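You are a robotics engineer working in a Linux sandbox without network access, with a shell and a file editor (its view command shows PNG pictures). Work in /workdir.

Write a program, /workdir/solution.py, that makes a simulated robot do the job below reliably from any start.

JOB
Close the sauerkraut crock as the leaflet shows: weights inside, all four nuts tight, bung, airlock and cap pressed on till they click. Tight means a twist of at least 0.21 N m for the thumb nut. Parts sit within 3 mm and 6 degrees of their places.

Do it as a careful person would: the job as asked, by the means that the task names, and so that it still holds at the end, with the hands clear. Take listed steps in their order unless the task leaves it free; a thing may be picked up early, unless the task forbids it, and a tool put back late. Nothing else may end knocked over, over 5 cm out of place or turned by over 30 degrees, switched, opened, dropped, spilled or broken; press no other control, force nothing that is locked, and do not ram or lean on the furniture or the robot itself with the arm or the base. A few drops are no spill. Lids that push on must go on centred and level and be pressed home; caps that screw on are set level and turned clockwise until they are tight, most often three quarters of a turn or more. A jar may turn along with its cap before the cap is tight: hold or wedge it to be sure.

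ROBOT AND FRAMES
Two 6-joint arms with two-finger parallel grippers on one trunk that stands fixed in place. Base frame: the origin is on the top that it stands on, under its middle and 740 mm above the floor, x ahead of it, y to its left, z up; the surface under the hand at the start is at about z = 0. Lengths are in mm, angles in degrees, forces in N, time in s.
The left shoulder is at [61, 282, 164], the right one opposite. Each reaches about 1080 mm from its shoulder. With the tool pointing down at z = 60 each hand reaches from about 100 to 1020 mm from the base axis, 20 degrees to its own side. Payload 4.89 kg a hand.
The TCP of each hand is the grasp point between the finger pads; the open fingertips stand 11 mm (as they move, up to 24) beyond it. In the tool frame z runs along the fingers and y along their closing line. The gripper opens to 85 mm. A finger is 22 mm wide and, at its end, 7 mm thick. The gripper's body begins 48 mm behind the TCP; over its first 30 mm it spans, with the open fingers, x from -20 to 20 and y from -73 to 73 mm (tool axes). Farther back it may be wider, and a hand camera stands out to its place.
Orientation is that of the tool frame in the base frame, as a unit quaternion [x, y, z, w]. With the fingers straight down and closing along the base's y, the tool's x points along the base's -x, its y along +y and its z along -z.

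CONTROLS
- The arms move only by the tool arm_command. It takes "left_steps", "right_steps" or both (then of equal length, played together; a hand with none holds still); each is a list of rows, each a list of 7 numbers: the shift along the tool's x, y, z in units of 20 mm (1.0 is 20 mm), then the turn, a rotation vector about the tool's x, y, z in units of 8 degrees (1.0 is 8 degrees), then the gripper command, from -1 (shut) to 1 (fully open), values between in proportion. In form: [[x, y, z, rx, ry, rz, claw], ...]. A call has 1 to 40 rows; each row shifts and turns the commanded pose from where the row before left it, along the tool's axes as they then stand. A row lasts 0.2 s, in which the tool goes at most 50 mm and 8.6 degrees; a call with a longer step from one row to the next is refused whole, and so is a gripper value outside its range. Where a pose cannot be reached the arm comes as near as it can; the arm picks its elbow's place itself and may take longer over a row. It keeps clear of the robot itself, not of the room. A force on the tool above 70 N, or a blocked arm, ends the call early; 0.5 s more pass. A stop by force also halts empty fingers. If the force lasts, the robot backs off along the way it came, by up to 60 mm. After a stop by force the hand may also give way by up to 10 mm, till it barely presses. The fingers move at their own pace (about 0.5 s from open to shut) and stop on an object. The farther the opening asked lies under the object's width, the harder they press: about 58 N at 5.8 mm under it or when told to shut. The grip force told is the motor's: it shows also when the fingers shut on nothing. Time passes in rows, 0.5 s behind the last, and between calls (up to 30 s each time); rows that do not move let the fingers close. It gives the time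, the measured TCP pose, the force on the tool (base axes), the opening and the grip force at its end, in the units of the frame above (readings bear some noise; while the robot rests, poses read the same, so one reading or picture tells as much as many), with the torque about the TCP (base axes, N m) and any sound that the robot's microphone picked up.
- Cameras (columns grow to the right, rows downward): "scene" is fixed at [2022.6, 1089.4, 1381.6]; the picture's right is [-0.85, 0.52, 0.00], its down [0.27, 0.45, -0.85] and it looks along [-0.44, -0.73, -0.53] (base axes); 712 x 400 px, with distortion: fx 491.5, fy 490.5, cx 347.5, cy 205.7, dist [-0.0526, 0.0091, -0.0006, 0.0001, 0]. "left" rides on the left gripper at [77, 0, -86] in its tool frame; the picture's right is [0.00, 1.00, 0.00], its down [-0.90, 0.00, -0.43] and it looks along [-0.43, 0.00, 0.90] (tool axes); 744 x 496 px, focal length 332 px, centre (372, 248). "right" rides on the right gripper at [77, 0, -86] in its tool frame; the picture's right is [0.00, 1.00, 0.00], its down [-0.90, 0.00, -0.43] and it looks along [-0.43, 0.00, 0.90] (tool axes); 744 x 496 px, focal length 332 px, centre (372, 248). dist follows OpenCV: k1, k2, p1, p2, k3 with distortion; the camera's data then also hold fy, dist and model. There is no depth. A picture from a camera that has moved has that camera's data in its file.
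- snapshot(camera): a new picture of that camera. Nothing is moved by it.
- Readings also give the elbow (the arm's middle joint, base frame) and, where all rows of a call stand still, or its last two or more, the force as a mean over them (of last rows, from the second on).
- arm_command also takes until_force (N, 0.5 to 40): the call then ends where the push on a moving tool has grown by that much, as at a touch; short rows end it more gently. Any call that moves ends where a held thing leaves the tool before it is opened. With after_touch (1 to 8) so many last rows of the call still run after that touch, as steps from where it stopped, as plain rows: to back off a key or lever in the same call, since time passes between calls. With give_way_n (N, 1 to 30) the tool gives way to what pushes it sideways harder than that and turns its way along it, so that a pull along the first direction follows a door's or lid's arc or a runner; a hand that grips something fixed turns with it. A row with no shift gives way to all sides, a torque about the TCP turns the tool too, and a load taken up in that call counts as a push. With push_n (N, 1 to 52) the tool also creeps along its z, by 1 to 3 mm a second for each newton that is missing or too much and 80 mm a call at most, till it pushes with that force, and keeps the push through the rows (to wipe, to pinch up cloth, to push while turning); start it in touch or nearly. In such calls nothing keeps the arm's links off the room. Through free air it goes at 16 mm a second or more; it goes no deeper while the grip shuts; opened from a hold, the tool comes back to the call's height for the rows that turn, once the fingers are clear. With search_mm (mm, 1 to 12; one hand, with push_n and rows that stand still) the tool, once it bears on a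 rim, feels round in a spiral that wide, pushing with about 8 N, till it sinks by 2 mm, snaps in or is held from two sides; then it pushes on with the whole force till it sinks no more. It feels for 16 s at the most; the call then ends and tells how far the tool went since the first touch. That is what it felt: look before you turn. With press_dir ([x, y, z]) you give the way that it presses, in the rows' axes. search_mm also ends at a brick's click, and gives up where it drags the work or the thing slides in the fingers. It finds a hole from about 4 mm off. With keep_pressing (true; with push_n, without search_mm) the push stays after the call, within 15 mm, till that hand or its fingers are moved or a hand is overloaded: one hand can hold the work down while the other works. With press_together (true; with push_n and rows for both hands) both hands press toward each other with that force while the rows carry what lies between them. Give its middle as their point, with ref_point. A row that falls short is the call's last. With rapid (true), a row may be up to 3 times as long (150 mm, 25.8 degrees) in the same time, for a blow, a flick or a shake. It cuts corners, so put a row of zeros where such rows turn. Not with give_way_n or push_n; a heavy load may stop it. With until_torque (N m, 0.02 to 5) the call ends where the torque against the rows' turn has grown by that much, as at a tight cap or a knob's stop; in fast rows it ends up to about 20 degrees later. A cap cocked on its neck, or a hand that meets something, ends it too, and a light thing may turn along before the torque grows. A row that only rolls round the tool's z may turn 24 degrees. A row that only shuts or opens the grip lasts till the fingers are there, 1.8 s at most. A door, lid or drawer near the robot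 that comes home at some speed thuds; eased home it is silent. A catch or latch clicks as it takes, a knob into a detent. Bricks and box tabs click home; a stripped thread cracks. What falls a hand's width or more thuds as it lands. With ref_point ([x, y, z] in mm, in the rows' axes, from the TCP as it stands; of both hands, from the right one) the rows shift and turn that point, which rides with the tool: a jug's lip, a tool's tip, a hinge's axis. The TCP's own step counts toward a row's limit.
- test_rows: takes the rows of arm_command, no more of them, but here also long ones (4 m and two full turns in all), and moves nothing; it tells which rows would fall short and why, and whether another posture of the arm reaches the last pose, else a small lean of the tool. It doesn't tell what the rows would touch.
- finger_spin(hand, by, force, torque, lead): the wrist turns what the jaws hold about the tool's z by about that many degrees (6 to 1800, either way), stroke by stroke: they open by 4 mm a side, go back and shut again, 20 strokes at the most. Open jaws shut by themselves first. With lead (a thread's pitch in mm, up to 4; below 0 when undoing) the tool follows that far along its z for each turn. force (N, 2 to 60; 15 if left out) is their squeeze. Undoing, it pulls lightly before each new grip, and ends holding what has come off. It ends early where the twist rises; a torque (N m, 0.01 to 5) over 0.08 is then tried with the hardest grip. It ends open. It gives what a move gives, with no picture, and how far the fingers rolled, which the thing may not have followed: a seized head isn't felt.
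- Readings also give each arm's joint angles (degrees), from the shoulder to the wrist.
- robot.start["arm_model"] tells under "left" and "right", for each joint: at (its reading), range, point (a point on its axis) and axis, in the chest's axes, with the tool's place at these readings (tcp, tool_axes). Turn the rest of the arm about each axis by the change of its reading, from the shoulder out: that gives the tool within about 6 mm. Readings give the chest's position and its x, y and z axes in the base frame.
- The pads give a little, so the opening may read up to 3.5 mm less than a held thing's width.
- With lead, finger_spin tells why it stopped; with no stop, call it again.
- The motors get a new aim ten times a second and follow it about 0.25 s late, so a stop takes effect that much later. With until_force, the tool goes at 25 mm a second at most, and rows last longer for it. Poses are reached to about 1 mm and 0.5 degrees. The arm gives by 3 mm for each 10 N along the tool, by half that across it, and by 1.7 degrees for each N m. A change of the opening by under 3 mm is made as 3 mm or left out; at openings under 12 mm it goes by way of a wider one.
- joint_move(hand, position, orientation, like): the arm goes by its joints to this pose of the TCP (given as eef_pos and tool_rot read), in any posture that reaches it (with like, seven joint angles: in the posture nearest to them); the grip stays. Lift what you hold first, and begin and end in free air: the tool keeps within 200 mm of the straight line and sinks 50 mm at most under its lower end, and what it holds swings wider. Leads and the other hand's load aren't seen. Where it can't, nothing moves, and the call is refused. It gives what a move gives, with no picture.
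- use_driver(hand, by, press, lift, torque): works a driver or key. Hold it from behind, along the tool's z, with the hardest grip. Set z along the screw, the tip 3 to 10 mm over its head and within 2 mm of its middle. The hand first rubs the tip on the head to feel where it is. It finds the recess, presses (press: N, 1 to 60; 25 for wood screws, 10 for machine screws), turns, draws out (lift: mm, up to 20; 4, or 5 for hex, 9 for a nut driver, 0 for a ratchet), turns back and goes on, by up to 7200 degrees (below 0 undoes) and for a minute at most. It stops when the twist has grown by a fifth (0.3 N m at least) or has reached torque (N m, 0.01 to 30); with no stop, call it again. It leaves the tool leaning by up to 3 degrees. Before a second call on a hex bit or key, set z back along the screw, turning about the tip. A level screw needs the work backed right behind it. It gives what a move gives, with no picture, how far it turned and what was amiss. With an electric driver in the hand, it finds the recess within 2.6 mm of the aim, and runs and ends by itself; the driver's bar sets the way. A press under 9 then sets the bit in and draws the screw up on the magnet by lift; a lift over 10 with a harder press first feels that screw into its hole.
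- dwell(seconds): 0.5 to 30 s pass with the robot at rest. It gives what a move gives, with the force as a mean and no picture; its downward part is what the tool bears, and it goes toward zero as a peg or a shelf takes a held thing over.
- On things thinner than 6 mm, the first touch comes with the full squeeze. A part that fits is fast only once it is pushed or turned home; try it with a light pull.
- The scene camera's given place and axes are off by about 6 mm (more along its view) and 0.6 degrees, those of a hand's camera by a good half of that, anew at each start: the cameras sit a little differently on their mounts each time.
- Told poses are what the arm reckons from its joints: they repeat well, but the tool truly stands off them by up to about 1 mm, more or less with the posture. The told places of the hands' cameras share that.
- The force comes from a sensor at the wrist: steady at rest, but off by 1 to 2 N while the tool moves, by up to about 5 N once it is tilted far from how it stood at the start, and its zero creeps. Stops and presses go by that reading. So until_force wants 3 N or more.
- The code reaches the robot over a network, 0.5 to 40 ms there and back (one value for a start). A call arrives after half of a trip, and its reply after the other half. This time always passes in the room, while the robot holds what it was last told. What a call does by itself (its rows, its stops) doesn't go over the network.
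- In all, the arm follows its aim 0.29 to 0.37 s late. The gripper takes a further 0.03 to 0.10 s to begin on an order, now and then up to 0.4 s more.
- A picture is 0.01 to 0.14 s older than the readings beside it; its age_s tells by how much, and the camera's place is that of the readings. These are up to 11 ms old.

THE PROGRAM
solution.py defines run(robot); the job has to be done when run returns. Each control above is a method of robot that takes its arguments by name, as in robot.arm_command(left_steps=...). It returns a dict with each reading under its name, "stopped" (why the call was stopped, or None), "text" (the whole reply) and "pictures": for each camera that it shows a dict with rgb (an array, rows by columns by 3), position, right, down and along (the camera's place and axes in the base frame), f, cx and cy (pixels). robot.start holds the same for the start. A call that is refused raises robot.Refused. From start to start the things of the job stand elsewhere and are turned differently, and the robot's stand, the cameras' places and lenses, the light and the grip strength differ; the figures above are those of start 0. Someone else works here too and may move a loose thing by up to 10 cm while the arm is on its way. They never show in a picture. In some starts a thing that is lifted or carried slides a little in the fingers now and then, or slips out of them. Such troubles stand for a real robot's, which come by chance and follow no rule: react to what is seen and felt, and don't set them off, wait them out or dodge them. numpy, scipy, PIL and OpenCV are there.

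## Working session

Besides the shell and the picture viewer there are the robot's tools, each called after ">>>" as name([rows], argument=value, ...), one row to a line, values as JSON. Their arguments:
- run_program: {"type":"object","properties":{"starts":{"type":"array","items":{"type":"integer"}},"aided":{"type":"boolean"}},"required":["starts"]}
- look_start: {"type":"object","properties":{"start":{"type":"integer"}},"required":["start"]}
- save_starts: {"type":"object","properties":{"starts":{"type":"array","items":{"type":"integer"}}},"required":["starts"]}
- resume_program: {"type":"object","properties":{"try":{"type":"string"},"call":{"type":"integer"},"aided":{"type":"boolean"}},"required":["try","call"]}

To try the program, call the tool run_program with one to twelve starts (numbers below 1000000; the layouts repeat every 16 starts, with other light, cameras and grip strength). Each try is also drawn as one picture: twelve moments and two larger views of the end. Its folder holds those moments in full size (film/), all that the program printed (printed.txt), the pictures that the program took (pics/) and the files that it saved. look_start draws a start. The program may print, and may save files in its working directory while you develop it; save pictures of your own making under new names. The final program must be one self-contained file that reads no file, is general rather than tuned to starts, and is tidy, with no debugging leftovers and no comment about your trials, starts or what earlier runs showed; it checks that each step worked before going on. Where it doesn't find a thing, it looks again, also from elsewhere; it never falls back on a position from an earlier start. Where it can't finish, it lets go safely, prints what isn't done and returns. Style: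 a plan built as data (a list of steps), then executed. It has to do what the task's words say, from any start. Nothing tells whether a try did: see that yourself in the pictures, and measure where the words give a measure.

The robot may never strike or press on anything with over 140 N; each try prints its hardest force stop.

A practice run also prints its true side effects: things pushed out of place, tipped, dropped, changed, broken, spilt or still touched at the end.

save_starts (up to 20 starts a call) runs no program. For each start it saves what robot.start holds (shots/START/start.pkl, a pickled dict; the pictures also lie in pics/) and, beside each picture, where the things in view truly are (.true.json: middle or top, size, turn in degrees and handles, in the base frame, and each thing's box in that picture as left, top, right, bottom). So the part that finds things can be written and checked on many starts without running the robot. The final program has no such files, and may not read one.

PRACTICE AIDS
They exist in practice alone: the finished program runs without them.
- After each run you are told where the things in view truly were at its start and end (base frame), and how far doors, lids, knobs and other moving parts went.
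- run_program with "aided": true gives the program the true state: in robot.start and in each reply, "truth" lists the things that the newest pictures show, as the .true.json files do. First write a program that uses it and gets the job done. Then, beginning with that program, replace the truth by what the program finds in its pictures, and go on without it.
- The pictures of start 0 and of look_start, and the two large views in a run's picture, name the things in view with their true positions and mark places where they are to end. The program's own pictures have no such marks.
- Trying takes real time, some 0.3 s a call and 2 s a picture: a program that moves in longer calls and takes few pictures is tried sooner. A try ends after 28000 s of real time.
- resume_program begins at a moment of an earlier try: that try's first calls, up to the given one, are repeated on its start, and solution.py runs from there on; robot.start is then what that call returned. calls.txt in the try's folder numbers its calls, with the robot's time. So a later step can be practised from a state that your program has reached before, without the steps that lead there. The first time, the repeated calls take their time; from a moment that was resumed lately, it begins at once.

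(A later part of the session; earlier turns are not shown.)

```bash
cd /workdir; cat src/10_geometry.py src/20_shapes.py
```

```text
import functools
import itertools
import re
from dataclasses import dataclass

import cv2
import numpy as np
from scipy import fft, ndimage
from scipy.spatial import cKDTree
from scipy.spatial.transform import Rotation

# ---------------------------------------------------------------- geometry

X, Y, Z = np.eye(3)


def unit(v):
    return v / np.maximum(np.linalg.norm(v, axis=-1, keepdims=True), 1e-12)


def turn(axis, degrees=1.0):
    """Rotation matrix of the rotation vector axis * degrees."""
    return Rotation.from_rotvec(np.radians(degrees) * np.asarray(axis, float)).as_matrix()


def rotvec(matrix):
    return np.degrees(Rotation.from_matrix(matrix).as_rotvec())


def angle(a, b):
    return float(np.degrees(np.arctan2(np.linalg.norm(np.cross(a, b)), np.dot(a, b))))


def swing(a, b):
    """The smallest rotation that takes direction a to direction b."""
    axis = np.cross(a, b)
    if np.linalg.norm(axis) < 1e-9:
        axis = np.cross(a, X if abs(a[0]) < 0.9 else Y)
    return turn(unit(axis), angle(a, b))


def heading(degrees):
    return turn(Z, degrees)[:, 0]


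class Pose:
    """A rigid frame: position p in mm and axes R (as columns)."""

    def __init__(self, p=(0, 0, 0), R=np.eye(3)):
        self.p, self.R = np.array(p, float), np.array(R, float)

    def __matmul__(self, other):
        return Pose(self.p + self.R @ other.p, self.R @ other.R)

    def __call__(self, points):
        return np.asarray(points, float) @ self.R.T + self.p

    def inv(self):
        return Pose(-self.R.T @ self.p, self.R.T)

    def shifted(self, by):
        return Pose(self.p + by, self.R)

    def nudged(self, twist):
        """Shifted by twist[:3] (mm) and turned about its own origin by twist[3:] (degrees)."""
        return Pose(self.p + twist[:3], turn(twist[3:]) @ self.R)

    def twist_to(self, other):
        return np.r_[other.p - self.p, rotvec(other.R @ self.R.T)]

    @property
    def axis(self):
        return self.R[:, 2]

    @property
    def yaw(self):
        return float(np.degrees(np.arctan2(self.R[1, 0], self.R[0, 0])))

    @property
    def tilt(self):
        return angle(self.axis, Z)


def upright(x, y, z, yaw=0.0):
    return Pose((x, y, z), turn(Z, yaw))


# ---------------------------------------------------------------- shapes

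def circle(radius, at=(0, 0), lobes=0, depth=0.0):
    a = np.linspace(0, 2 * np.pi, int(np.clip(5 * radius, 24, 144)), endpoint=False)
    r = radius - depth * (1 - np.cos(lobes * a)) / 2
    return np.c_[r * np.cos(a), r * np.sin(a)] + at[:2]


def polygon(corners, step=1.5):
    corners = np.asarray(corners, float)
    sides = []
    for a, b in zip(corners, np.roll(corners, -1, 0)):
        n = max(1, round(np.linalg.norm(b - a) / step))
        sides.append(a + (np.arange(n)[:, None] + 0.5) / n * (b - a))
    return np.vstack(sides)


def box(x0, x1, y0, y1, yaw=0.0, step=1.5):
    return polygon([(x0, y0), (x1, y0), (x1, y1), (x0, y1)], step) @ turn(Z, yaw)[:2, :2].T


def half_disc(radius, gap):
    a = np.linspace(np.arcsin(gap / radius), np.pi - np.arcsin(gap / radius), 100)
    return polygon(np.c_[radius * np.cos(a), radius * np.sin(a)])


def stack(outline, heights):
    return np.vstack([np.c_[outline, np.full(len(outline), z)] for z in heights])


class Shape:
    """A solid made of upright prisms (outline, foot, top), less holes bored from above."""

    CELL = 0.5

    def __init__(self, prisms, holes=()):
        reach = max(np.abs(outline).max() for outline, _, _ in prisms) + 2
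        self.half = int(reach / self.CELL)
        self.foot = np.full((2 * self.half + 1,) * 2, np.inf, np.float32)
        self.top = -self.foot
        for outline, z0, z1 in prisms:
            cells = self._cells(outline)
            self.foot[cells] = np.minimum(self.foot[cells], z0)
            self.top[cells] = np.maximum(self.top[cells], z1)
        for outline, z0, _ in holes:
            self.top[self._cells(outline)] = z0
        self.core = cv2.erode(self.top, np.ones((3, 3)))
        self.walls = [self._wall(*p) for p in prisms] + [self._wall(o[::-1], a, b) for o, a, b in holes]
        self.rims = np.concatenate([self._rim(wall, end) for wall in self.walls for end in (0, 1)], axis=1)
        self.pieces = [stack(outline, heights) for outline, *heights in prisms]
        self.bounds = np.array([np.vstack(self.pieces).min(0), np.vstack(self.pieces).max(0)])
        self.middle = self.bounds.mean(0)
        tops = np.concatenate([self._rim(wall, 1) for wall in self.walls], axis=1)
        self.crown = tops[:, ~self.hides(tops[0], 1e4 * Z)]
        cells = 6 * np.argwhere((self.top > self.foot)[::6, ::6])
        self.skin = np.vstack([np.c_[(cells - self.half) * self.CELL, self.top[tuple(cells.T)]]]
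                              + [stack(o, np.linspace(z0, z1, 2 + int((z1 - z0) / 3))) for o, z0, z1 in (*prisms, *holes)])

    def _cells(self, outline):
        mask = np.zeros(self.foot.shape, np.uint8)
        cv2.fillPoly(mask, [np.int32((outline[:, ::-1] / self.CELL + self.half) * 16)], 1, shift=4)
        return mask > 0

    @staticmethod
    def _wall(outline, z0, z1):
        along = unit(np.roll(outline, -1, 0) - np.roll(outline, 1, 0))
        flat = np.zeros(len(outline))
        return np.c_[outline, flat], np.c_[along, flat], np.c_[along[:, 1], -along[:, 0], flat], z0, z1

    def _rim(self, wall, end):
        points, along, out, *heights = wall
        points = points + heights[end] * Z
        within = points + (0.2 - 0.4 * end) * Z
        free = self.inside(within - 0.8 * out) & ~self.inside(within + 0.8 * out)
        return np.array([points[free], along[free]])

    def inside(self, points, top=None, depth=0.0):
        cell = np.clip(np.rint(points[..., :2] / self.CELL) + self.half, 0, 2 * self.half).astype(int)
        cell, z = (cell[..., 0], cell[..., 1]), points[..., 2]
        return (z > self.foot[cell] + depth) & (z < (self.top if top is None else top)[cell] - depth)

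    def hides(self, points, eye):
        """Whether the solid stands between each point and the eye, both in its own frame."""
        ray = unit(eye - points) + 1e-9
        cuts = (self.bounds[:, None] - points) / ray
        near = np.maximum(cuts.min(0).max(1), 1.0)
        far = np.minimum(cuts.max(0).min(1), np.linalg.norm(eye - points, axis=1))
        hit = near < far
        steps = near[hit, None] + (far - near)[hit, None] * np.linspace(0, 1, 40) ** 1.5
        hit[hit] = self.inside(points[hit, None] + steps[..., None] * ray[hit, None], self.core, 0.2).any(1)
        return hit

    def contour(self, eye):
        """Points and directions of the edges that show from the eye, in the solid's own frame."""
        points, along = [self.rims[0]], [self.rims[1]]
        for outline, _, out, z0, z1 in self.walls:
            facing = ((eye - outline) * out).sum(1) > 0
            ends = np.flatnonzero(facing != np.roll(facing, 1))
            heights = np.arange(z0 + 1, z1 - 0.5, 1.2)[:, None, None]
            side, outward = outline[ends] + heights * Z, 0.8 * out[ends]
            points.append(side[~self.inside(side + outward) & self.inside(side - outward)])
            along.append(np.tile(Z, (len(points[-1]), 1)))
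        points, along = np.vstack(points), np.vstack(along)
        shown = ~self.hides(points, eye) & (np.abs((unit(eye - points) * along).sum(1)) < 0.97)
        return points[shown], along[shown]


class Lines:
    """Straight edges that always show, given by their ends."""

    def __init__(self, ends, step):
        ends = np.array(ends, float)
        counts = [2 + int(np.linalg.norm(b - a) / step) for a, b in ends]
        self.points = np.vstack([np.linspace(a, b, n) for (a, b), n in zip(ends, counts)])
        self.along = np.repeat(unit(ends[:, 1] - ends[:, 0]), counts, axis=0)

    def contour(self, eye):
        return self.points, self.along


class Easel(Lines):
    """A sloping sheet on a prop: the solid of a side profile (x, z), whose first side is the sheet."""

    def __init__(self, profile, half_width):
        corners = [(x, side * half_width, z) for (x, z), side in zip(np.array(profile)[[0, 0, 1, 1]], (-1, 1, 1, -1))]
        super().__init__(list(zip(corners, np.roll(corners, -1, 0))), 4.0)
        self.crown = np.array([self.points, self.along])[:, np.abs(self.along[:, 2]) < 0.1]
        self.skin = stack(polygon(profile, 6.0), np.linspace(-half_width, half_width, 71))[:, [0, 2, 1]]
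        self.pieces, self.middle = [self.skin[::7]], np.zeros(3)

    def hides(self, points, eye):
        return np.zeros(len(points), bool)
```

```bash
cd /workdir; cat src/30_parts.py src/40_fit.py
```

```text
# ---------------------------------------------------------------- the things on the table

TABLE = np.array([(90.0, -640.0), (760.0, 680.0)])
TRAY_FLOOR = 4.0
STUD_YAWS = (45, 225, 135, 315)
STUDS = [84.0 * heading(yaw) for yaw in STUD_YAWS]


@dataclass(frozen=True)
class Grip:
    """Where the pads take a part: they close across width, and reach down to the height low on it."""
    width: float
    low: float
    leans: tuple = (0, 15, 30, 45, 60)
    offset: float = 0.0
    spins: int = 24
    squeeze: float = 0.0


@dataclass(frozen=True)
class Kind:
    """A kind of thing. It looks the same after a turn by period; rests are the tilts at which it can lie."""
    shape: object
    count: int = 1
    period: float = 0.0
    colour: str = ""
    rests: tuple = (0,)
    grip: Grip = None


KINDS = {
    "crock": Kind(Shape([(circle(65.5), 0, 120.5), (circle(72), 120.5, 130.3), (circle(58), 130.3, 134.3)]
                        + [(box(60, 91.3, -7.7, 7.7, yaw), 101, 111.5) for yaw in STUD_YAWS]
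                        + [(circle(3, at), 111.5, 160) for at in STUDS], [(circle(56), 88, 134.3)]), period=90),
    "leaflet": Kind(Easel([(96, 5), (-52, 261), (-96, 0)], 210), period=360),
    "tray": Kind(Shape([(box(-164.5, 164.5, -159.5, 159.5, step=4), 0, 12)],
                       [(box(-160, 160, -155, 155, step=4), TRAY_FLOOR, 12)]), count=2, period=180),
    "stand": Kind(Shape([(circle(11), 0, 22)], [(circle(6), 0, 22)])),
    "weight": Kind(Shape([(half_disc(52.8, 2.2), 0, 17), (box(-19.7, 19.7, 16.3, 29.7), 17, 35)]),
                   count=2, period=360, grip=Grip(14, 21, (0, 15), offset=23, spins=2)),
    "gasket": Kind(Shape([(circle(71), 0, 7)], [(circle(60.7), 0, 7)]), grip=Grip(11, 1.5, (0, 15), offset=66)),
    "lid": Kind(Shape([(circle(73.2), 0, 12), (circle(20.8), 12, 30)] + [(circle(12, at), 0, 12) for at in STUDS]
                      + [(box(70, 80, -10.5, 10.5, yaw), 0, 12) for yaw in STUD_YAWS],
                      [(circle(12.1), 0, 30)] + [(circle(4, at), 0, 12) for at in STUDS]),
                period=90, grip=Grip(42, 15, (0, 15, 30))),
    "cap": Kind(Shape([(circle(20.4), 0, 11.5)]), colour="red", rests=(0, 90), grip=Grip(41, 2.5, (0, 15, 30, 45))),
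    "float": Kind(Shape([(circle(11), 0, 31)]), colour="blue", rests=(0, 90), grip=Grip(22, 23)),
    "nut": Kind(Shape([(circle(7.5), 0, 7), (circle(14.8, lobes=6, depth=2.6), 7, 19.5)]), count=4, period=60,
                colour="dark", rests=(0, 43, 90, 180), grip=Grip(30, 8)),
    "cup": Kind(Shape([(circle(4.5), 0, 24), (circle(17), 24, 74.5)]),
                colour="pale", rests=(90, 0), grip=Grip(34, 38, (0, 15, 30, 45, 60))),
    "bung": Kind(Shape([(circle(11), 0, 13), (circle(16), 13, 23)], [(circle(5.2), 0, 23)]),
                 colour="pale", rests=(0, 68, 180), grip=Grip(32, 14, squeeze=29)),
}


@dataclass(eq=False)
class Thing:
    """A thing where it was last seen, with how well the pictures bore that out."""
    kind: str
    pose: Pose
    score: float = 1.0
    fitted: bool = False

    @property
    def shape(self):
        return KINDS[self.kind].shape

    @property
    def body(self):
        return self.shape, self.pose

    @property
    def middle(self):
        return self.pose(self.shape.middle)


def floor_under(point, things):
    """The height of the table or tray under a point."""
    trays = [thing for thing in things if thing.kind == "tray"]
    return TRAY_FLOOR * any(tray.shape.inside(tray.pose.inv()(np.r_[point[:2], 1.0])) for tray in trays)


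def lying(shape, tilt, azimuth, at, floor):
    """The pose of a shape that rests on the floor with its middle over a point."""
    R = turn(Z, azimuth) @ turn(Y, tilt)
    lowest = (np.vstack(shape.pieces) @ R[2]).min()
    return Pose(np.r_[at[:2] - (R @ shape.middle)[:2], floor - lowest], R)


# ---------------------------------------------------------------- the gripper

FULL_OPENING = 85.0
PAD_EDGES = Lines([[(x0, side * y0, z0), (x1, side * y1, z1)] for side in (1, -1) for x0, y0, z0, x1, y1, z1 in (
    (11, 43.74, -24, 11, 43.74, 4), (11, 48.94, -24, 11, 48.94, 4), (11, 44.5, 6.8, 11, 48, 6.8),
    (11, 44.5, -27, 11, 48, -27), (-10.4, 42.2, -24, -10.4, 42.2, 4), (-5, 42.2, 9.7, 5, 42.2, 9.7))], 0.6)
SIDEWAYS = Pose(R=np.array([Y, Z, X]).T)


def finger_reach(width):
    """How far the fingertips stand beyond the TCP at this opening."""
    return np.sqrt(57.0 ** 2 - (width / 2 - 5.5) ** 2) - 32.6


@functools.cache
def gripper_shape(width):
    """What of the gripper can hide things from its camera; its frame in the tool's is SIDEWAYS."""
    half, tip = width / 2, finger_reach(width)
    prisms = [(polygon([(-42, -110), (42, -110), (42, -80), (20, -46), (-20, -46), (-42, -80)]), -21, 21)]
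    link = [(half - 2, tip - 36), (half + 28, tip - 36), (76, -76), (4, -76)]
    for side in (1, -1):
        prisms += [(box(half - 0.5, half + 8.5, tip - 38, tip + 1) * [side, 1], -12, 12),
                   (box(half + 7, half + 16, tip - 40, tip - 6) * [side, 1], -8, 8),
                   (polygon(link) * [side, 1], -20, 20)]
    return Shape(prisms)


@functools.cache
def gripper_balls(width):
    """Balls (x, y, z, radius) in the tool frame that cover the gripper; the first twelve are the fingertips."""
    half, tip = width / 2, finger_reach(width)
    balls = [(x, side * (half + y), tip - 2, 2) for x in (-9, 0, 9) for y in (2, 5.5) for side in (1, -1)]
    for side in (1, -1):
        balls += [(x, side * (half + 4), tip - z, 4.5) for x in (-7, 0, 7) for z in (8, 15, 22, 30)]
        balls += [(0, side * (half + 9), tip - z, 8) for z in (14, 22, 30)]
        for x in (-7, 7):
            balls += list(np.linspace((x, side * (half + 10), tip - 43, 13), (x, side * 12, -78, 13), 4))
            balls += list(np.linspace((x, side * (half + 22), tip - 49, 11), (x, side * 62, -74, 11), 5))
        balls += [(0, side * 22, -86, 23)]
    balls += [(0, 0, -68, 22), (0, 0, -118, 42), (0, 0, -140, 41), (0, 0, -165, 41), (0, 0, -190, 41)]
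    balls += [(-43, 0, -93, 20), (-43, 0, -112, 20), (81, 0, -99, 24), (55, 0, -113, 12)]
    return np.array(balls, float)


# ---------------------------------------------------------------- pictures and edge fitting

class View:
    """One picture of a hand camera. mount is the correction of that camera's told place."""

    def __init__(self, picture, mount, tool, width):
        self.rgb = np.ascontiguousarray(picture["rgb"])
        self.tone = cv2.GaussianBlur(np.sqrt(self.rgb / np.float32(255)), (0, 0), 0.7)
        axes = np.array([picture["right"], picture["down"], picture["along"]]).T
        self.told = Pose(picture["position"], Rotation.from_matrix(axes).as_matrix())
        self.f, self.centre = picture["f"], np.array([picture["cx"], picture["cy"]]) - 0.5
        self.mount, self.tool, self.width = mount, tool, width

    @property
    def camera(self):
        return self.told @ self.mount

    @property
    def gripper(self):
        return gripper_shape(round(self.width)), self.tool @ SIDEWAYS

    def project(self, points):
        local = self.camera.inv()(points)
        return self.f * local[..., :2] / np.maximum(local[..., 2:], 1.0) + self.centre

    def cast(self, pixel, height):
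        """Where the ray through a pixel meets the level plane at this height."""
        camera = self.camera
        ray = camera.R @ np.r_[(np.asarray(pixel) - self.centre) / self.f, 1.0]
        return camera.p + ray * (height - camera.p[2]) / ray[2]

    def shows(self, points, blockers=()):
        size = np.array(self.rgb.shape[1::-1])
        pixels = self.project(points)
        shown = ((pixels > 3) & (pixels < size - 4)).all(1)
        for shape, pose in blockers:
            back = pose.inv()
            shown &= ~shape.hides(back(points), back(self.camera.p))
        return shown

    def cover(self, bodies):
        """The pixels that these bodies cover."""
        mask = np.zeros(self.rgb.shape[:2], np.uint8)
        for shape, pose in bodies:
            for piece in shape.pieces:
                cv2.fillConvexPoly(mask, cv2.convexHull(np.int32(self.project(pose(piece)).clip(-2e4, 2e4))), 1)
        return mask

    def colours(self):
        """For each colour of the small parts, how much each pixel looks like it."""
        red, green, blue = np.moveaxis(self.tone, 2, 0)
        light = (red + green + blue) / 3 + 0.01
        ground = cv2.medianBlur(np.uint8(250 * light[::4, ::4]), 45) / np.float32(250)
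        light, a, b = light / cv2.resize(ground + 0.01, light.shape[::-1]), (red - green) / light, (blue - green) / light
        grey = np.exp(-(a / 0.08) ** 2 - (b / 0.07) ** 2)
        return {"red": np.clip((a + b - 0.15) / 0.2, 0, 1), "blue": np.clip((b - a - 0.1) / 0.2, 0, 1),
                "dark": grey * np.clip((1.0 - light) / 0.12, 0, 1), "pale": grey * np.clip((light - 0.92) / 0.12, 0, 1)}

    def sample(self, image, pixels):
        pixels = np.float32(pixels)
        return cv2.remap(image, pixels[..., 0], pixels[..., 1], cv2.INTER_LINEAR, borderMode=cv2.BORDER_REPLICATE)

    def edges(self, shape, pose, reach, blockers=()):
        """Seeks the picture's edge up to reach pixels across each contour point of the shape.

        Gives the points, the change of their miss per mm of shift, the miss in pixels and the edge's strength.
        """
        points, along = shape.contour(pose.inv()(self.camera.p))
        points, along = pose(points), along @ pose.R.T
        shown = self.shows(points, blockers)
        points, along = points[shown], along[shown]
        if not len(points):
            return points, points, np.zeros(0), np.zeros(0)
        pixels = self.project(points)
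        along = unit(self.project(points + 0.1 * along) - pixels)
        across = np.c_[-along[:, 1], along[:, 0]]
        offsets = np.arange(-reach - 1.5, reach + 1.6, 0.5)
        line = pixels[:, None] + offsets[:, None] * across[:, None]
        profile = sum(self.sample(self.tone, line + k * along[:, None]) for k in (-1, 0, 1)) / 3
        step = np.linalg.norm(profile[:, 4:] - profile[:, :-4], axis=2)
        before, here, after, offsets = step[:, :-2], step[:, 1:-1], step[:, 2:], offsets[3:-3]
        peaks = here * ((here >= before) & (here > after))
        best = np.arange(len(points)), (np.sqrt(peaks) * np.exp(-(offsets / reach) ** 2)).argmax(1)
        bend = np.minimum(before[best] - 2 * here[best] + after[best], -1e-6)
        miss = offsets[best[1]] + np.clip(0.25 * (before[best] - after[best]) / bend, -0.25, 0.25)
        slope = np.stack([((self.project(points + 0.1 * e) - pixels) * across).sum(1) for e in (X, Y, Z)], 1) * 10
        return points, slope, miss, np.clip(peaks[best] / 0.12, 0, 1)


def twist_rows(points, slope, about):
    """The change of the misses per mm of shift and per degree of turn about a point."""
    return np.c_[slope, np.radians(np.cross(points - about, slope))]


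def robust_step(rows, miss, strength, scale, spread, strayed):
    """Least-squares step that discounts stray edges and keeps within spread of the first guess."""
    step = np.zeros(rows.shape[1])
    for _ in range(4):
        weight = strength / (1 + ((miss - rows @ step) / scale) ** 2) ** 2
        normal = rows.T @ (rows * weight[:, None]) + np.diag(1 / spread ** 2)
        step = np.linalg.solve(normal, rows.T @ (miss * weight) - strayed / spread ** 2)
    return step


def fit(shape, guess, views, spread, reaches, blockers=(), frame=Pose()):
    """Moves a shape onto the edges in the views; gives its pose and the share of its contour that they bear out.

    spread tells how far it may shift and turn along the frame's axes.
    """
    spread, start = np.maximum(spread, 1e-3) / 3, frame.inv() @ guess
    local = start
    for reach in reaches:
        pose = frame @ local
        found = [view.edges(shape, pose, reach, [view.gripper, *blockers]) for view in views]
        points, slope, miss, strength = (np.concatenate(column) for column in zip(*found))
        if len(points) < 12:
            return pose, 0.0
        rows = twist_rows(frame.inv()(points), slope @ frame.R, local.p)
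        step = robust_step(rows, miss, strength, max(reach / 2, 0.8), spread, start.twist_to(local))
        local = local.nudged(step)
    return frame @ local, float(np.mean(strength * np.exp(-(miss - rows @ step) ** 2 / 1.5)))


def calibrate(views, crock):
    """Finds how a camera truly sits, from its own open fingers and the crock seen from several sides."""
    mount = views[0].mount
    spread = np.array([8, 8, 12, 0.6, 0.6, 0.6, 10, 10, 1e-3, 1e-3, 1e-3, 10])
    for reach in (5, 4, 3, 3, 2, 2, 2):
        rows, misses, strengths = [], [], []
        for view in views:
            view.mount = mount
            for shape, pose, blockers in ((PAD_EDGES, view.tool, []), (KINDS["crock"].shape, crock, [view.gripper])):
                points, slope, miss, strength = view.edges(shape, pose, reach, blockers)
                by_camera = -twist_rows(view.told.inv()(points), slope @ view.told.R, mount.p)
                rows.append(np.c_[by_camera, twist_rows(points, slope, crock.p) * (pose is crock)])
                misses.append(miss)
                strengths.append(strength)
        step = robust_step(np.vstack(rows), np.concatenate(misses), np.concatenate(strengths),
                           max(reach / 2, 0.8), spread, np.r_[Pose().twist_to(mount), np.zeros(6)])
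        mount, crock = mount.nudged(step[:6]), crock.nudged(step[6:])
    return mount, crock


def mount_from_fingers(view):
    """A first correction of a camera's place, from its open fingers alone."""
    view.mount, best = Pose(), (-1.0, None)
    for shift in itertools.product((-4, 0, 4), (-4, 0, 4), (-7, 0, 7)):
        view.mount = Pose(shift)
        for reach in (10, 7, 5, 3, 2, 2):
            _, slope, miss, strength = view.edges(PAD_EDGES, view.tool, reach)
            rows = -slope @ view.told.R
            step = robust_step(rows, miss, strength, max(reach / 2, 1.0), np.full(3, 10.0), view.mount.p)
            view.mount = view.mount.shifted(step)
        best = max(best, (np.sum(strength * np.exp(-miss ** 2 / 3)), view.mount), key=lambda pair: pair[0])
    view.mount = best[1]
    return view.mount
```

```bash
cd /workdir; cat src/45_find.py src/50_arm.py; cat dev/t_find.py dev/data.py dev/exp_head.py
```

```text
# ---------------------------------------------------------------- finding things

FLAT = np.array([10, 10, 0, 0, 0, 10.0])
LOOSE = np.array([10, 10, 4, 12, 12, 30.0])
REACHES = (8, 6, 4, 3, 2, 2)
SURE = 0.3


class Overhead:
    """Views laid onto level planes and merged, as if an area were seen from straight above."""

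    CELL = 2.0

    def __init__(self, views, area, blockers):
        self.views, self.corner = views, area[0]
        self.grid = area[0] + self.CELL * np.moveaxis(np.indices(np.int32((area[1] - area[0]) / self.CELL)), 0, 2)
        self.masks = [np.float32(1 - cv2.dilate(view.cover([view.gripper, *blockers]), np.ones((5, 5)))) for view in views]

    def merge(self, height, measure):
        """The mean over the views of measure(view, lay), where lay puts an image onto the plane at this height."""
        total, weights = 0.0, 2e-7
        for view, mask in zip(self.views, self.masks):
            camera = view.camera
            x, y, z = np.r_[self.corner, height] - camera.p
            lens = np.array([[view.f, 0, view.centre[0]], [0, view.f, view.centre[1]], [0, 0, 1]])
            warp = lens @ camera.R.T @ np.array([[0, self.CELL, x], [self.CELL, 0, y], [0, 0, z]])
            lay = functools.partial(cv2.warpPerspective, M=warp, dsize=self.grid.shape[1::-1],
                                    flags=cv2.INTER_LINEAR | cv2.WARP_INVERSE_MAP)
            away = self.grid - camera.p[:2]
            ahead = away @ camera.axis[:2] + z * camera.axis[2] > 0
            weight = cv2.erode(lay(mask), np.ones((3, 3))) * ahead / ((away ** 2).sum(2) + z * z)
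            total, weights = total + weight * measure(view, lay), weights + weight
        return total / weights

    def edges(self, height):
        """The edges on a plane, as complex numbers with their strength and twice their direction."""
        def measure(view, lay):
            tone = lay(view.tone)
            field = ((cv2.Sobel(tone, -1, 0, 1) + 1j * cv2.Sobel(tone, -1, 1, 0)) ** 2).sum(2)
            return field / (np.abs(field) + 0.06)
        return self.merge(height, measure)

    def peaks(self, response, count, apart):
        """The cells of the highest peaks."""
        cells = np.argwhere((response == ndimage.maximum_filter(response, int(apart / self.CELL) * 2 + 1)) & (response > 0.1))
        return sorted(map(tuple, cells), key=lambda cell: -response[cell])[:count]

    def by_outline(self, kind, floor):
        """Upright poses at which the edges match the kind's outline from above."""
        points, along = kind.shape.crown
        levels = 4 * np.round(points[:, 2] / 4)
        size = [fft.next_fast_len(n + int(np.abs(points[:, :2]).max() / self.CELL)) for n in self.grid.shape[:2]]
        spectra = {level: fft.fft2(np.complex64(self.edges(floor + points[levels == level, 2].mean())), size)
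                   for level in set(levels) if np.mean(levels == level) > 0.08}
        yaws = np.arange(0, kind.period or 1, np.degrees(5 / np.linalg.norm(points[:, :2], axis=1).max()))
        responses = []
        for yaw in yaws:
            R, total = turn(Z, yaw)[:2], 0
            cells, normals = np.int32(np.rint(points @ R.T / self.CELL)) % size, (along @ R.T @ [1j, -1]) ** 2
            for level, spectrum in spectra.items():
                stamp = np.zeros(size, np.complex64)
                np.add.at(stamp, tuple(cells[levels == level].T), normals[levels == level])
                total = total + spectrum * fft.fft2(stamp).conj()
            responses.append(cv2.GaussianBlur(fft.ifft2(total).real[:self.grid.shape[0], :self.grid.shape[1]], (0, 0), 0.7))
        responses = np.array(responses) / len(points)
        return [upright(*self.grid[cell], floor, yaws[responses[(..., *cell)].argmax()])
                for cell in self.peaks(responses.max(0), kind.count + 3, 16)]

    def by_colour(self, kind, height):
        """Points at which a blot of the kind's colour stands out."""
        blots = self.merge(height, lambda view, lay: lay(view.colours[kind.colour]))
        radius = kind.shape.bounds[1, 0] / self.CELL
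        response = ndimage.gaussian_filter(blots, 0.5 * radius) - ndimage.gaussian_filter(blots, 2 * radius)
        return [self.grid[cell] for cell in self.peaks(response, kind.count + 2, 14)]


def best_views(views, point, blockers, count=4):
    """The nearest views that show a point."""
    showing = [view for view in views if view.shows(point[None], [view.gripper, *blockers])[0]]
    return sorted(showing, key=lambda view: np.linalg.norm(view.camera.p - point))[:count]


def colour_share(kind, pose, views, blockers):
    """How much of what shows of a part at this pose has the part's colour."""
    points = pose(kind.shape.middle + 0.8 * (kind.shape.skin[::12] - kind.shape.middle))
    shares = [view.sample(view.colours[kind.colour], view.project(points)[None])[0][view.shows(points, [view.gripper, *blockers])]
              for view in views]
    return float(np.sum(np.concatenate(shares)) / (sum(map(len, shares)) + 1))


def refit(name, guess, views, spread, blockers, reaches=REACHES, frame=Pose()):
    """The thing as the views show it near a guess; its score counts both edges and colour."""
    kind = KINDS[name]
    pose, score = fit(kind.shape, guess, views, spread, reaches, blockers, frame)
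    if kind.colour and score:
        score *= min(1.0, colour_share(kind, pose, views, blockers) / 0.5)
    return Thing(name, pose, score)


def find(name, views, known, area=TABLE, floor=None):
    """The things of a kind that the views show in an area, apart from the known ones; best first."""
    kind = KINDS[name]
    blockers = [thing.body for thing in known if thing.kind not in ("tray", "gasket")]
    overhead = Overhead(views, area, blockers)
    level = floor if floor is not None else TRAY_FLOOR * (name not in ("crock", "leaflet", "tray"))
    found = []
    if kind.colour:
        spots = {}
        for tilt in kind.rests:
            height = lying(kind.shape, tilt, 0, Z, level)(kind.shape.middle)[2]
            spots.setdefault(round(height / 25), (height, []))[1].append(tilt)
        for height, tilts in spots.values():
            for spot in overhead.by_colour(kind, height):
                near = best_views(views, np.r_[spot, height], blockers)
                ground = floor_under(spot, known) if floor is None else floor
                guesses = [lying(kind.shape, tilt, azimuth, spot, ground) for tilt in tilts
                           for azimuth in (range(0, 360, 30) if tilt % 180 else range(0, kind.period or 1, 20))]
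                rough = sorted((refit(name, guess, near, LOOSE, blockers, (6, 4)) for guess in guesses if near), key=lambda t: -t.score)
                found += [refit(name, thing.pose, near, LOOSE, blockers, (4, 3, 2, 2)) for thing in rough[:3]]
    else:
        for guess in overhead.by_outline(kind, level):
            near = best_views(views, guess(kind.shape.middle), [], 5) if name not in ("leaflet", "tray") else views
            if near:
                found.append(refit(name, guess, near, FLAT if not kind.grip else LOOSE, blockers))
    kept = []
    for thing in sorted(found, key=lambda t: -t.score):
        if all(np.linalg.norm(thing.middle - other.middle) > 24 for other in kept):
            kept.append(thing)
    return kept


# ---------------------------------------------------------------- the arms

DOWN = np.diag([-1.0, 1.0, -1.0])
JOINTS = [0, 1, 3, 4, 5, 6]
ROW_SHIFT, ROW_TURN = 40.0, 8.0


def line(start, goal, shift=ROW_SHIFT, degrees=ROW_TURN):
    """The poses after each row of a straight move."""
    twist = start.twist_to(goal)
    count = 1 + int(max(np.linalg.norm(twist[:3]) / shift, np.linalg.norm(twist[3:]) / degrees))
    return [start.nudged(twist * (i + 1) / count) for i in range(count)]


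def sweep(start, goal, extra):
    """The poses of a move that changes the tool's lean and roll evenly, rolling extra degrees more than needed."""
    leans = [swing(-Z, pose.axis) for pose in (start, goal)]
    rolls = [Pose(R=lean.T @ pose.R @ DOWN).yaw for lean, pose in zip(leans, (start, goal))]
    roll = (rolls[1] - rolls[0] + 180) % 360 - 180
    roll -= np.copysign(extra, roll)
    first, last = rotvec(leans[0]), rotvec(leans[1])
    count = 1 + int(max(np.linalg.norm(goal.p - start.p) / ROW_SHIFT,
                        (abs(roll) + np.linalg.norm(last - first)) / ROW_TURN))
    return [Pose(start.p + t * (goal.p - start.p), turn(first + t * (last - first)) @ turn(Z, rolls[0] + t * roll) @ DOWN)
            for t in np.arange(1, count + 1) / count]


class Chain:
    """Kinematics and bulk of one arm, from the model that the robot tells."""

    def __init__(self, model, chest):
        self.at = np.array(model["at"])[JOINTS]
        self.limits = np.array(model["range"])[JOINTS] + [5, -5]
        self.points = chest(np.array(model["point"])[JOINTS])
        self.axes = unit(np.array(model["axis"])[JOINTS]) @ chest.R.T
        self.cross = np.cross(self.axes[:, None], -np.eye(3))
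        self.tool = chest @ Pose(model["tcp"], Rotation.from_matrix(np.array(model["tool_axes"]).T).as_matrix())
        base, shoulder, elbow, wrist1, wrist2, flange = self.points
        inward, wrist3 = unit(shoulder - base), flange - 100 * self.tool.axis
        rods = [(1, shoulder, shoulder + 12 * inward, 60, 2), (1, shoulder, elbow + 131 * inward, 58, 9),
                (2, elbow, wrist1, 52, 11), (2, wrist1 - 15 * inward, wrist2, 50, 5),
                (3, wrist2 + 0.2 * (wrist2 - wrist3), wrist3, 48, 5),
                (4, wrist3 - 20 * self.tool.axis, wrist3 + 25 * self.tool.axis, 46, 3)]
        self.rods = [(link, np.linspace(a, b, count)) for link, a, b, _, count in rods]
        self.radii = np.concatenate([np.full(count, radius) for *_, radius, count in rods])

    def frames(self, q):
        a = np.radians(q - self.at)[:, None, None]
        turns = np.eye(3) + np.sin(a) * self.cross + (1 - np.cos(a)) * (self.cross @ self.cross)
        return list(itertools.accumulate((Pose(p - R @ p, R) for p, R in zip(self.points, turns)), Pose.__matmul__))

    def balls(self, q):
        frames = self.frames(q)
        return np.c_[np.vstack([frames[link](points) for link, points in self.rods]), self.radii]

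    def solve(self, goal, q):
        """The joint angles nearest to q that put the tool at the goal, or None."""
        for _ in range(25):
            frames = self.frames(q)
            tool = frames[-1] @ self.tool
            miss = tool.twist_to(goal)
            if np.abs(miss).max() < 0.3:
                return q
            axes = np.array([frame.R @ axis for frame, axis in zip(frames, self.axes)])
            levers = tool.p - [frame(point) for frame, point in zip(frames, self.points)]
            rates = np.c_[np.radians(np.cross(axes, levers)), axes].T
            step = np.linalg.solve(rates.T @ rates + 1e-3 * np.eye(6), rates.T @ miss)
            q = q + step * min(1.0, 30 / np.abs(step).max())
        return None

    def allows(self, q):
        return q is not None and (q > self.limits[:, 0]).all() and (q < self.limits[:, 1]).all() and q[2] > 20

    def posture(self, goal):
        """The arm's usual, elbow-up posture for this pose, or None."""
        plain = Pose(goal.p, swing(-Z, goal.axis) @ DOWN)
        q = self.solve(plain, np.array([10.0, 10.0, 110.0, 120.0, 90.0, 10.0]))
        if q is None:
            return None
        roll = rotvec(plain.R.T @ goal.R)[2] * np.sign(self.axes[5] @ self.tool.axis)
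        q = np.r_[q[:5], (q[5] + roll + 180) % 360 - 180]
        return q if self.allows(q) and 25 < q[4] < 155 else None


class Arm:
    """One arm with its gripper and camera."""

    def __init__(self, robot, side):
        start = robot.start
        self.robot, self.side = robot, side
        self.chain = Chain(start["arm_model"][side], Pose(start["chest position"], np.array(start["chest axes"]).T))
        self.claw, self.mount, self.held = 1.0, Pose(), None
        self.take_in(start)
        self.camera = self.pose.inv() @ View(start["pictures"][side], self.mount, self.pose, self.width).told

    def take_in(self, reply, aim=None):
        self.reply = reply
        self.measured = Pose(reply[self.side + "_eef_pos"], Rotation.from_quat(reply[self.side + "_tool_rot"]).as_matrix())
        on_aim = aim is not None and not reply["stopped"] and np.abs(aim.twist_to(self.measured)).max() < 1.5
        self.pose = aim if on_aim else self.measured
        self.q = np.array(reply[self.side + "_joint angles"])[JOINTS]
        self.width = reply[self.side + "_width"]
        self.force = np.array(reply[self.side + "_ft_force"])
        return reply

    def play(self, poses, **options):
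        """Runs through the poses, one to a row. Tells whether it got to the end without a stop."""
        for first in range(0, len(poses), 40):
            batch = poses[first:first + 40]
            steps = [a.inv() @ b for a, b in zip([self.pose] + batch, batch)]
            rows = [[*(step.p / 20).tolist(), *(rotvec(step.R) / 8).tolist(), self.claw] for step in steps]
            if self.take_in(self.robot.arm_command(**{self.side + "_steps": rows}, **options), batch[-1])["stopped"]:
                return False
        return True

    def glide(self, goal, shift=ROW_SHIFT, **options):
        return self.play(line(self.pose, goal, shift), **options)

    def grip(self, width):
        self.claw = float(np.clip(2 * width / FULL_OPENING - 1, -1, 1))
        self.play([self.pose])

    def look(self):
        view = View(self.robot.snapshot(camera=self.side)["pictures"][self.side], self.mount, None, self.width)
        self.pose = view.tool = view.told @ self.camera.inv()
        return view

    def balls(self, q, pose, width):
        gripper = gripper_balls(round(width))
        return np.vstack([np.c_[pose(gripper[:, :3]), gripper[:, 3]], self.chain.balls(q)])


import os; os.environ['UPTO']='45'
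exec(open('/workdir/dev/data.py').read())
import time
NAME={'kraut crock':'crock','crock leaflet':'leaflet','lid tray':'tray','airlock tray':'tray','stoneware weight':'weight','crock gasket':'gasket','crock lid':'lid','airlock cap':'cap','airlock float':'float','thumb nut':'nut','airlock cup':'cup','rubber bung':'bung'}
for s in map(int,sys.argv[1:]):
    V,T=calibrated(s); known=[]; out=[]
    for name,kind in KINDS.items():
        t0=time.time()
        W=[v for v in V if (v.tag=='leaflet')==(name=='leaflet') and v.tag!='near']
        F=find(name,W,known); known+=F[:kind.count]
        d=[]
        for f in F[:kind.count]:
            C=[t for t in T if NAME[t['name']]==name]
            if not C: d.append(f'{f.score:.2f}'); continue
            t=min(C,key=lambda t:np.linalg.norm(f.middle[:2]-t['centre'][:2])); e=f.middle-t['centre']
            if not kind.grip: e[2]=0
            dy=(f.pose.yaw-t['yaw']+90*(name=='leaflet')+kind.period/2)%kind.period-kind.period/2 if kind.period>60 else 0
            bad=np.abs(e).max()>3 or abs(f.pose.tilt-t['tilt'])>7 or abs(dy)>3
            d.append(f'{f.score:.2f}'+(f' !!{e} yaw{dy:.0f} tilt{f.pose.tilt:.0f}/{t["tilt"]}' if bad else ''))
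        out.append(f"{name} {' '.join(d)}"+(' MISSING' if len(F)<kind.count else '')+(f' ({F[kind.count].score:.2f})' if len(F)>kind.count else '')+f' {time.time()-t0:.0f}s')
    print(s,' | '.join(out),flush=True)
import sys; sys.path.insert(0,'/workdir/dev')
from viz import *
exec(load_src(int(os.environ.get('UPTO',99))))
np.set_printoptions(suppress=True,precision=1,linewidth=190)
def views_of(LOG):
    out=[]
    for tag,side,rgb,p,R,mp,mR,tp,tR,w in LOG:
        v=View(dict(rgb=rgb,position=p,right=R[:,0],down=R[:,1],along=R[:,2],f=332.,cx=372,cy=248),Pose(mp,mR),Pose(tp,tR),w); v.tag=tag; v.side=side; out.append(v)
    return out
def survey(s):
    LOG,T=pickle.load(open(glob.glob(f'/workdir/runs/01[56]_start{16+s}/log.pkl')[0],'rb'))
    return views_of(LOG),T
def mont(ims,cols,out='/tmp/m1.png'):
    h=max(i.shape[0] for i in ims); w=max(i.shape[1] for i in ims); rows=(len(ims)+cols-1)//cols
    M=np.zeros((rows*h,cols*w,3),np.uint8)
    for k,i in enumerate(ims): M[k//cols*h:k//cols*h+i.shape[0],k%cols*w:k%cols*w+i.shape[1]]=i if i.ndim==3 else i[...,None]
    s=min(1,2000/M.shape[1],1400/M.shape[0])
    if s<1: M=cv2.resize(M,None,fx=s,fy=s,interpolation=cv2.INTER_AREA)
    cv2.imwrite(out,M[...,::-1])
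def calibrated(s):
    f=f'/tmp/cache/cal{s}.pkl'
    V,T=survey(s)
    if not os.path.exists(f):
        c=[t for t in T if 'kraut' in t['name']][0]; M={}
        for side in ('left','right'):
            C=[v for v in V if v.side==side and v.tag=='cal']; m=mount_from_fingers(C[0])
            for v in C: v.mount=m
            m2,ck=calibrate(C,upright(*c['centre'][:2],0,c['yaw'])); M[side]=(m2.p,m2.R,m.p)
            print(s,side,m.p,Pose().twist_to(m2),ck.p-c['centre'],round(ck.yaw-c['yaw'],1))
        pickle.dump(M,open(f,'wb'))
    M=pickle.load(open(f,'rb'))
    for v in V: v.mount=Pose(*M[v.side][:2]); v.rough=Pose(M[v.side][2])
    return V,T
def crop(v,p,mm=45,size=200):
    c=v.project(np.array(p,float)); r=mm*v.f/np.linalg.norm(v.camera.p-p); k=size/2/r
    return cv2.warpAffine(v.rgb,np.array([[k,0,size/2-k*c[0]],[0,k,size/2-k*c[1]]]),(size,size),flags=cv2.INTER_CUBIC)
import pickle
np.set_printoptions(suppress=True,precision=2,linewidth=170)
LOG=[]
def note(arm,tag):
    r=arm.reply; s=arm.side
    extra=[l for l in r['text'].split('\n') if not l.startswith(('left_','right_','chest','time','left joints','right joints'))]
    print(f"{tag}: t={r['time']} p={arm.measured.p} w={arm.width} gf={r[s+'_gripper_force']} F={arm.force} T={r[s+'_ft_torque']}",*extra)
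def truth(robot,name,r=None):
    return [t for t in (r or robot.snapshot(camera='scene'))['truth'] if name in t['name']]
def look(arm,tag):
    v=arm.look(); LOG.append((tag,arm.side,v.rgb,v.told.p,v.told.R,v.mount.p,v.mount.R,v.tool.p,v.tool.R,v.width)); pickle.dump(LOG,open('log.pkl','wb')); return v
def travel(arm,goal,h=260):
    a=Pose((*arm.pose.p[:2],max(h,arm.pose.p[2])),arm.pose.R); b=Pose((*goal.p[:2],max(h,goal.p[2])),goal.R)
    for extra in (0,360):
        path=line(arm.pose,a)+sweep(a,b,extra)+line(b,goal); q=arm.q
        for p in path:
            q=arm.chain.solve(p,q)
            if not arm.chain.allows(q): break
        else: 
            ok=arm.play(path)
            if not ok or np.abs(q-arm.q).max()>2: note(arm,'TRAVEL'); print(q,arm.q)
            return
    raise RuntimeError('no way')
def tool(p,yaw,pitch=0): return Pose(p,turn(Z,yaw)@turn(Y,pitch)@DOWN)
def setup(robot,crock):
    A={s:Arm(robot,s) for s in ('left','right')}
    for s,sg in (('left',1),('right',-1)): travel(A[s],tool((420,sg*300,400),0))
    for s,sg in (('left',1),('right',-1)):
        a=A[s]; V=[]
        for yaw,z in ((0,330),(-sg*90,260),(sg*60,290)):
            travel(a,tool((*crock.p[:2],z),yaw)); V.append(look(a,'cal'))
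        m=mount_from_fingers(V[0])
        for v in V: v.mount=m
        a.mount,c=calibrate(V,crock); print(s,m.p,Pose().twist_to(a.mount),c.p,c.yaw)
        travel(a,tool((420,sg*300,400),0))
    return A
FLAT=np.array([10,10,0,0,0,10.]); HAND=np.array([3,1,3,1,5,1.])
```

```bash
cd /workdir; cat dev/viz.py dev/exp6.py dev/exp5.py dev/exp4.py; ls /tmp/cache; cat start0/pics/000_scene.true.json 2>/dev/null | head -50; ls start0/pics shots/0 shots/0/pics
```

```text
import sys,glob,pickle,json,os
def load_src(upto=99):
    code=''.join(open(f).read() for f in sorted(glob.glob('/workdir/src/*.py')) if int(os.path.basename(f)[:2])<=upto)
    open('/tmp/_all.py','w').write(code)
    return compile(code,'/tmp/_all.py','exec')
import time
def run(robot):
    T0=time.time()
    A={s:Arm(robot,s) for s in ('left','right')}
    TR={}
    def snap(a,tag):
        r=robot.snapshot(camera=a.side)
        for t in r['truth']: TR[(t['name'],tuple(t['centre']))]=t
        p=r['pictures'][a.side]; v=View(p,Pose(),None,a.width); a.pose=v.tool=v.told@a.camera.inv()
        LOG.append((tag,a.side,v.rgb,v.told.p,v.told.R,v.mount.p,v.mount.R,v.tool.p,v.tool.R,v.width))
    for t in robot.start['truth']: TR[(t['name'],tuple(t['centre']))]=t
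    for s,sg in (('left',1),('right',-1)):
        a=A[s]; travel(a,tool((420,sg*220,400),0,45),400); snap(a,'leaflet')
        travel(a,tool((500,sg*290,410),0,12),400); snap(a,'survey')
        travel(a,tool((360,sg*290,450),0,0),400)
    c=[t for t in TR.values() if 'kraut' in t['name']][0]['centre']
    for s,sg in (('left',1),('right',-1)):
        a=A[s]
        for yaw,z in ((0,330),(-sg*90,260),(-sg*170,290)):
            travel(a,tool((*c[:2],z),yaw)); snap(a,'cal')
        for x,y in ((470,280),(610,280)) if s=='left' else ():
            travel(a,tool((x,y,215),-90 if x>500 else 0),215); snap(a,'near')
        travel(a,tool((360,sg*290,450),0,0),300)
    pickle.dump((LOG,list(TR.values())),open('log.pkl','wb'))
    print(time.time()-T0)
import time
def run(robot):
    A=arms(robot); a=A['left']; T0=time.time()
    crock=upright(521.5,50,0,89)
    a.glide(a.pose.shifted(60*Z)); a.grip(85)
    def pick(kind,guess,hold,opening,spread=FLAT,back=60,squeeze=0):
        g=guess@hold
        travel(a,g@Pose((0,0,-back)),280)
        part,sc=fit(SHAPES[kind],guess,[look(a,kind+' pre')],spread,(10,8,6,4,3,2,2)); print(kind,part.p,part.axis,sc)
        assert sc>0.3
        g=part@hold
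        a.grip(opening); a.glide(g@Pose((0,0,-20))); assert a.glide(g,10,until_force=6); note(a,'down')
        a.grip(squeeze); note(a,'shut'); assert a.width>10; a.glide(a.pose.shifted(40*Z),15)
    def above(kind,hold,z,spin=0):
        travel(a,upright(*crock.p[:2],z,spin)@hold,330)
        v=look(a,kind+' hover')
        held,sc=fit(SHAPES[kind],v.tool@hold.inv(),[v],np.array([3,1,3,1,5,1.]),(6,4,3,2,2),frame=v.tool); print('in hand',hold.inv().twist_to(v.tool.inv()@held),sc)
        lid,sc=fit(SHAPES['lid'],crock@upright(0,0,137),[v],FLAT,(6,4,3,2,2),[(SHAPES[kind],held)]); print('lid',lid.p,lid.yaw,sc)
        return held.inv()@v.tool,lid
    def press(hold):
        for n in (25,48):
            a.take_in(robot.arm_command(left_steps=[[0,0,0,0,0,0,a.claw]]*6,push_n=n,press_dir=(a.pose.R.T@-Z).tolist())); note(a,'push %.1f'%(a.measured@hold.inv()).p[2])
    hold=tool((0,0,14+finger_reach(32)),0)
    pick('bung',upright(445,202,4,20),hold,44,squeeze=29)
    h,lid=above('bung',hold,185)
    g=upright(*lid.p[:2],171)@h; a.glide(Pose(g.p,a.pose.R),10)
    a.glide(a.pose.shifted(-20*Z),4,until_force=4); note(a,'touch'); print('foot',(a.measured@h.inv()).p); look(a,'bung touch')
    press(h); look(a,'bung pushed'); tr(robot,'bung','crock lid')
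    a.grip(46); a.glide(a.pose.shifted(70*Z)); a.grip(85); look(a,'bung after'); tr(robot,'bung','crock lid')
    u=heading(27)
    cup=Pose(np.array([532,342,21])-37.5*u,np.array([Z,np.cross(u,Z),u]).T)
    travel(a,tool((532,342,130),27),260); v=look(a,'cup top')
    best=max((fit(SHAPES['cup'],Pose(np.array([532,342,21])-37.5*u,np.array([Z,np.cross(u,Z),u]).T),[v],np.array([10,10,0,0,0,15.]),(10,8,6,4,3,2,2)) for u in map(heading,range(0,360,15))),key=lambda r:r[1])
    cup=best[0]; print('cup',cup.p,cup.axis,best[1])
    zt=-unit(X+Z); xt=unit(X-Z); hold=Pose(np.array([0,0,52.])-zt*(finger_reach(34)-11),np.array([xt,np.cross(zt,xt),zt]).T)
    pick('cup',cup,hold,50,np.array([10,10,0,0,0,10.]),50)
    h,lid=above('cup',hold,195,60)
    c=a.pose@h.inv(); g=Pose((*lid.p[:2],182),swing(c.axis,Z)@c.R)@h; a.glide(g,10); look(a,'cup low')
    a.glide(a.pose.shifted(-25*Z),4,until_force=4); note(a,'touch'); print('foot',(a.measured@h.inv()).p); look(a,'cup touch')
    press(h); look(a,'cup pushed'); tr(robot,'bung','cup','crock lid')
    a.grip(50); a.glide(a.pose@Pose((0,0,-70))); a.grip(85); look(a,'cup after'); tr(robot,'bung','cup','crock lid')
    hold=tool((0,0,24+finger_reach(22)),0)
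    pick('float',upright(446,423,4,-20),hold,36)
    h,lid=above('float',hold,245)
    v=look(a,'cup fit'); c,sc=fit(SHAPES['cup'],upright(*lid.p[:2],157),[v],FLAT,(6,4,3,2,2),[(SHAPES['float'],v.tool@h.inv())]); print('cup',c.p,sc)
    g=upright(*lid.p[:2],236)@h; a.glide(Pose(g.p,a.pose.R),10); look(a,'float low')
    a.glide(a.pose.shifted(-32*Z),4,until_force=4); note(a,'touch'); print('foot',(a.measured@h.inv()).p); look(a,'float touch')
    a.grip(30); note(a,'open'); a.glide(a.pose.shifted(30*Z)); a.grip(85); look(a,'float after'); tr(robot,'float','cup'); print([t for t in a.robot.snapshot(camera='left')['truth'] if 'float' in t['name']])
    hold=tool((0,0,2.5+finger_reach(41)),0)
    pick('cap',upright(647,381,4,0),hold,54)
    h,lid=above('cap',hold,250)
    v=look(a,'cup fit'); c,sc=fit(SHAPES['cup'],upright(*lid.p[:2],157),[v],FLAT,(6,4,3,2,2),[(SHAPES['cap'],v.tool@h.inv())]); print('cup',c.p,sc)
    g=upright(*lid.p[:2],237)@h; a.glide(Pose(g.p,a.pose.R),10); look(a,'cap low')
    a.glide(a.pose.shifted(-20*Z),4,until_force=4); note(a,'touch'); print('foot',(a.measured@h.inv()).p); look(a,'cap touch')
    press(h); look(a,'cap pushed'); tr(robot,'bung','cup','cap','float')
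    a.grip(54); a.glide(a.pose.shifted(40*Z)); a.grip(85); look(a,'cap after'); tr(robot,'bung','cup','cap','float')
    print(time.time()-T0)
import time
def run(robot):
    A=arms(robot); a=A['left']; T0=time.time()
    crock=upright(521.5,50,0,89)
    a.glide(a.pose.shifted(60*Z)); a.grip(85)
    def pick(kind,guess,hold,opening,spread=FLAT,back=60):
        g=guess@hold
        travel(a,g@Pose((0,0,-back)),280)
        part,sc=fit(SHAPES[kind],guess,[look(a,kind+' pre')],spread,(10,8,6,4,3,2,2)); print(kind,part.p,part.axis,sc)
        assert sc>0.3
        g=part@hold
        a.grip(opening); a.glide(g@Pose((0,0,-20))); assert a.glide(g,10,until_force=6); note(a,'down')
        a.grip(0); note(a,'shut'); assert a.width>10; a.glide(a.pose.shifted(40*Z),15)
    def above(kind,hold,z,spin=0):
        travel(a,upright(*crock.p[:2],z,spin)@hold,330)
        v=look(a,kind+' hover')
        held,sc=fit(SHAPES[kind],v.tool@hold.inv(),[v],np.array([3,1,3,1,5,1.]),(6,4,3,2,2),frame=v.tool); print('in hand',hold.inv().twist_to(v.tool.inv()@held),sc)
        lid,sc=fit(SHAPES['lid'],crock@upright(0,0,137),[v],FLAT,(6,4,3,2,2),[(SHAPES[kind],held)]); print('lid',lid.p,lid.yaw,sc)
        return held.inv()@v.tool,lid
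    def press(hold,limit=45):
        for i in range(30):
            a.glide(a.pose.shifted(-1.5*Z)); note(a,'push %.1f'%(a.measured@hold.inv()).p[2])
            if a.force[2]>limit or 'click' in a.reply['text']: break
    hold=tool((0,0,14+finger_reach(32)),0)
    pick('bung',upright(445,202,4,20),hold,44)
    h,lid=above('bung',hold,185)
    g=upright(*lid.p[:2],171)@h; a.glide(Pose(g.p,a.pose.R),10)
    a.glide(a.pose.shifted(-20*Z),4,until_force=4); note(a,'touch'); print('foot',(a.measured@h.inv()).p); look(a,'bung touch')
    press(h); look(a,'bung pushed'); tr(robot,'bung','crock lid')
    a.grip(46); a.glide(a.pose.shifted(70*Z)); a.grip(85); look(a,'bung after'); tr(robot,'bung','crock lid')
    u=heading(27)
    cup=Pose(np.array([532,342,21])-37.5*u,np.array([Z,np.cross(u,Z),u]).T)
    travel(a,tool((532,342,130),27),260); v=look(a,'cup top')
    best=max((fit(SHAPES['cup'],Pose(np.array([532,342,21])-37.5*u,np.array([Z,np.cross(u,Z),u]).T),[v],np.array([10,10,0,0,0,15.]),(10,8,6,4,3,2,2)) for u in map(heading,range(0,360,15))),key=lambda r:r[1])
    cup=best[0]; print('cup',cup.p,cup.axis,best[1])
    zt=-unit(X+Z); xt=unit(X-Z); hold=Pose(np.array([0,0,52.])-zt*(finger_reach(34)-11),np.array([xt,np.cross(zt,xt),zt]).T)
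    pick('cup',cup,hold,50,np.array([10,10,0,0,0,10.]),50)
    h,lid=above('cup',hold,195,60)
    c=a.pose@h.inv(); g=Pose((*lid.p[:2],182),swing(c.axis,Z)@c.R)@h; a.glide(g,10); look(a,'cup low')
    a.glide(a.pose.shifted(-25*Z),4,until_force=4); note(a,'touch'); print('foot',(a.measured@h.inv()).p); look(a,'cup touch')
    press(h); look(a,'cup pushed'); tr(robot,'bung','cup','crock lid')
    a.grip(50); a.glide(a.pose@Pose((0,0,-70))); a.grip(85); look(a,'cup after'); tr(robot,'bung','cup','crock lid')
    print(time.time()-T0)
cal0.pkl
cal1.pkl
cal10.pkl
cal11.pkl
cal12.pkl
cal13.pkl
cal14.pkl
cal15.pkl
cal2.pkl
cal3.pkl
cal4.pkl
cal5.pkl
cal6.pkl
cal7.pkl
cal8.pkl
cal9.pkl
shots/0:
pics
start.pkl

shots/0/pics:
000_left.json
000_left.png
000_left.true.json
000_right.json
000_right.png
000_right.true.json
000_scene.json
000_scene.png
000_scene.true.json

start0/pics:
000_left.json
000_left.png
000_right.json
000_right.png
000_scene.json
000_scene.png
```

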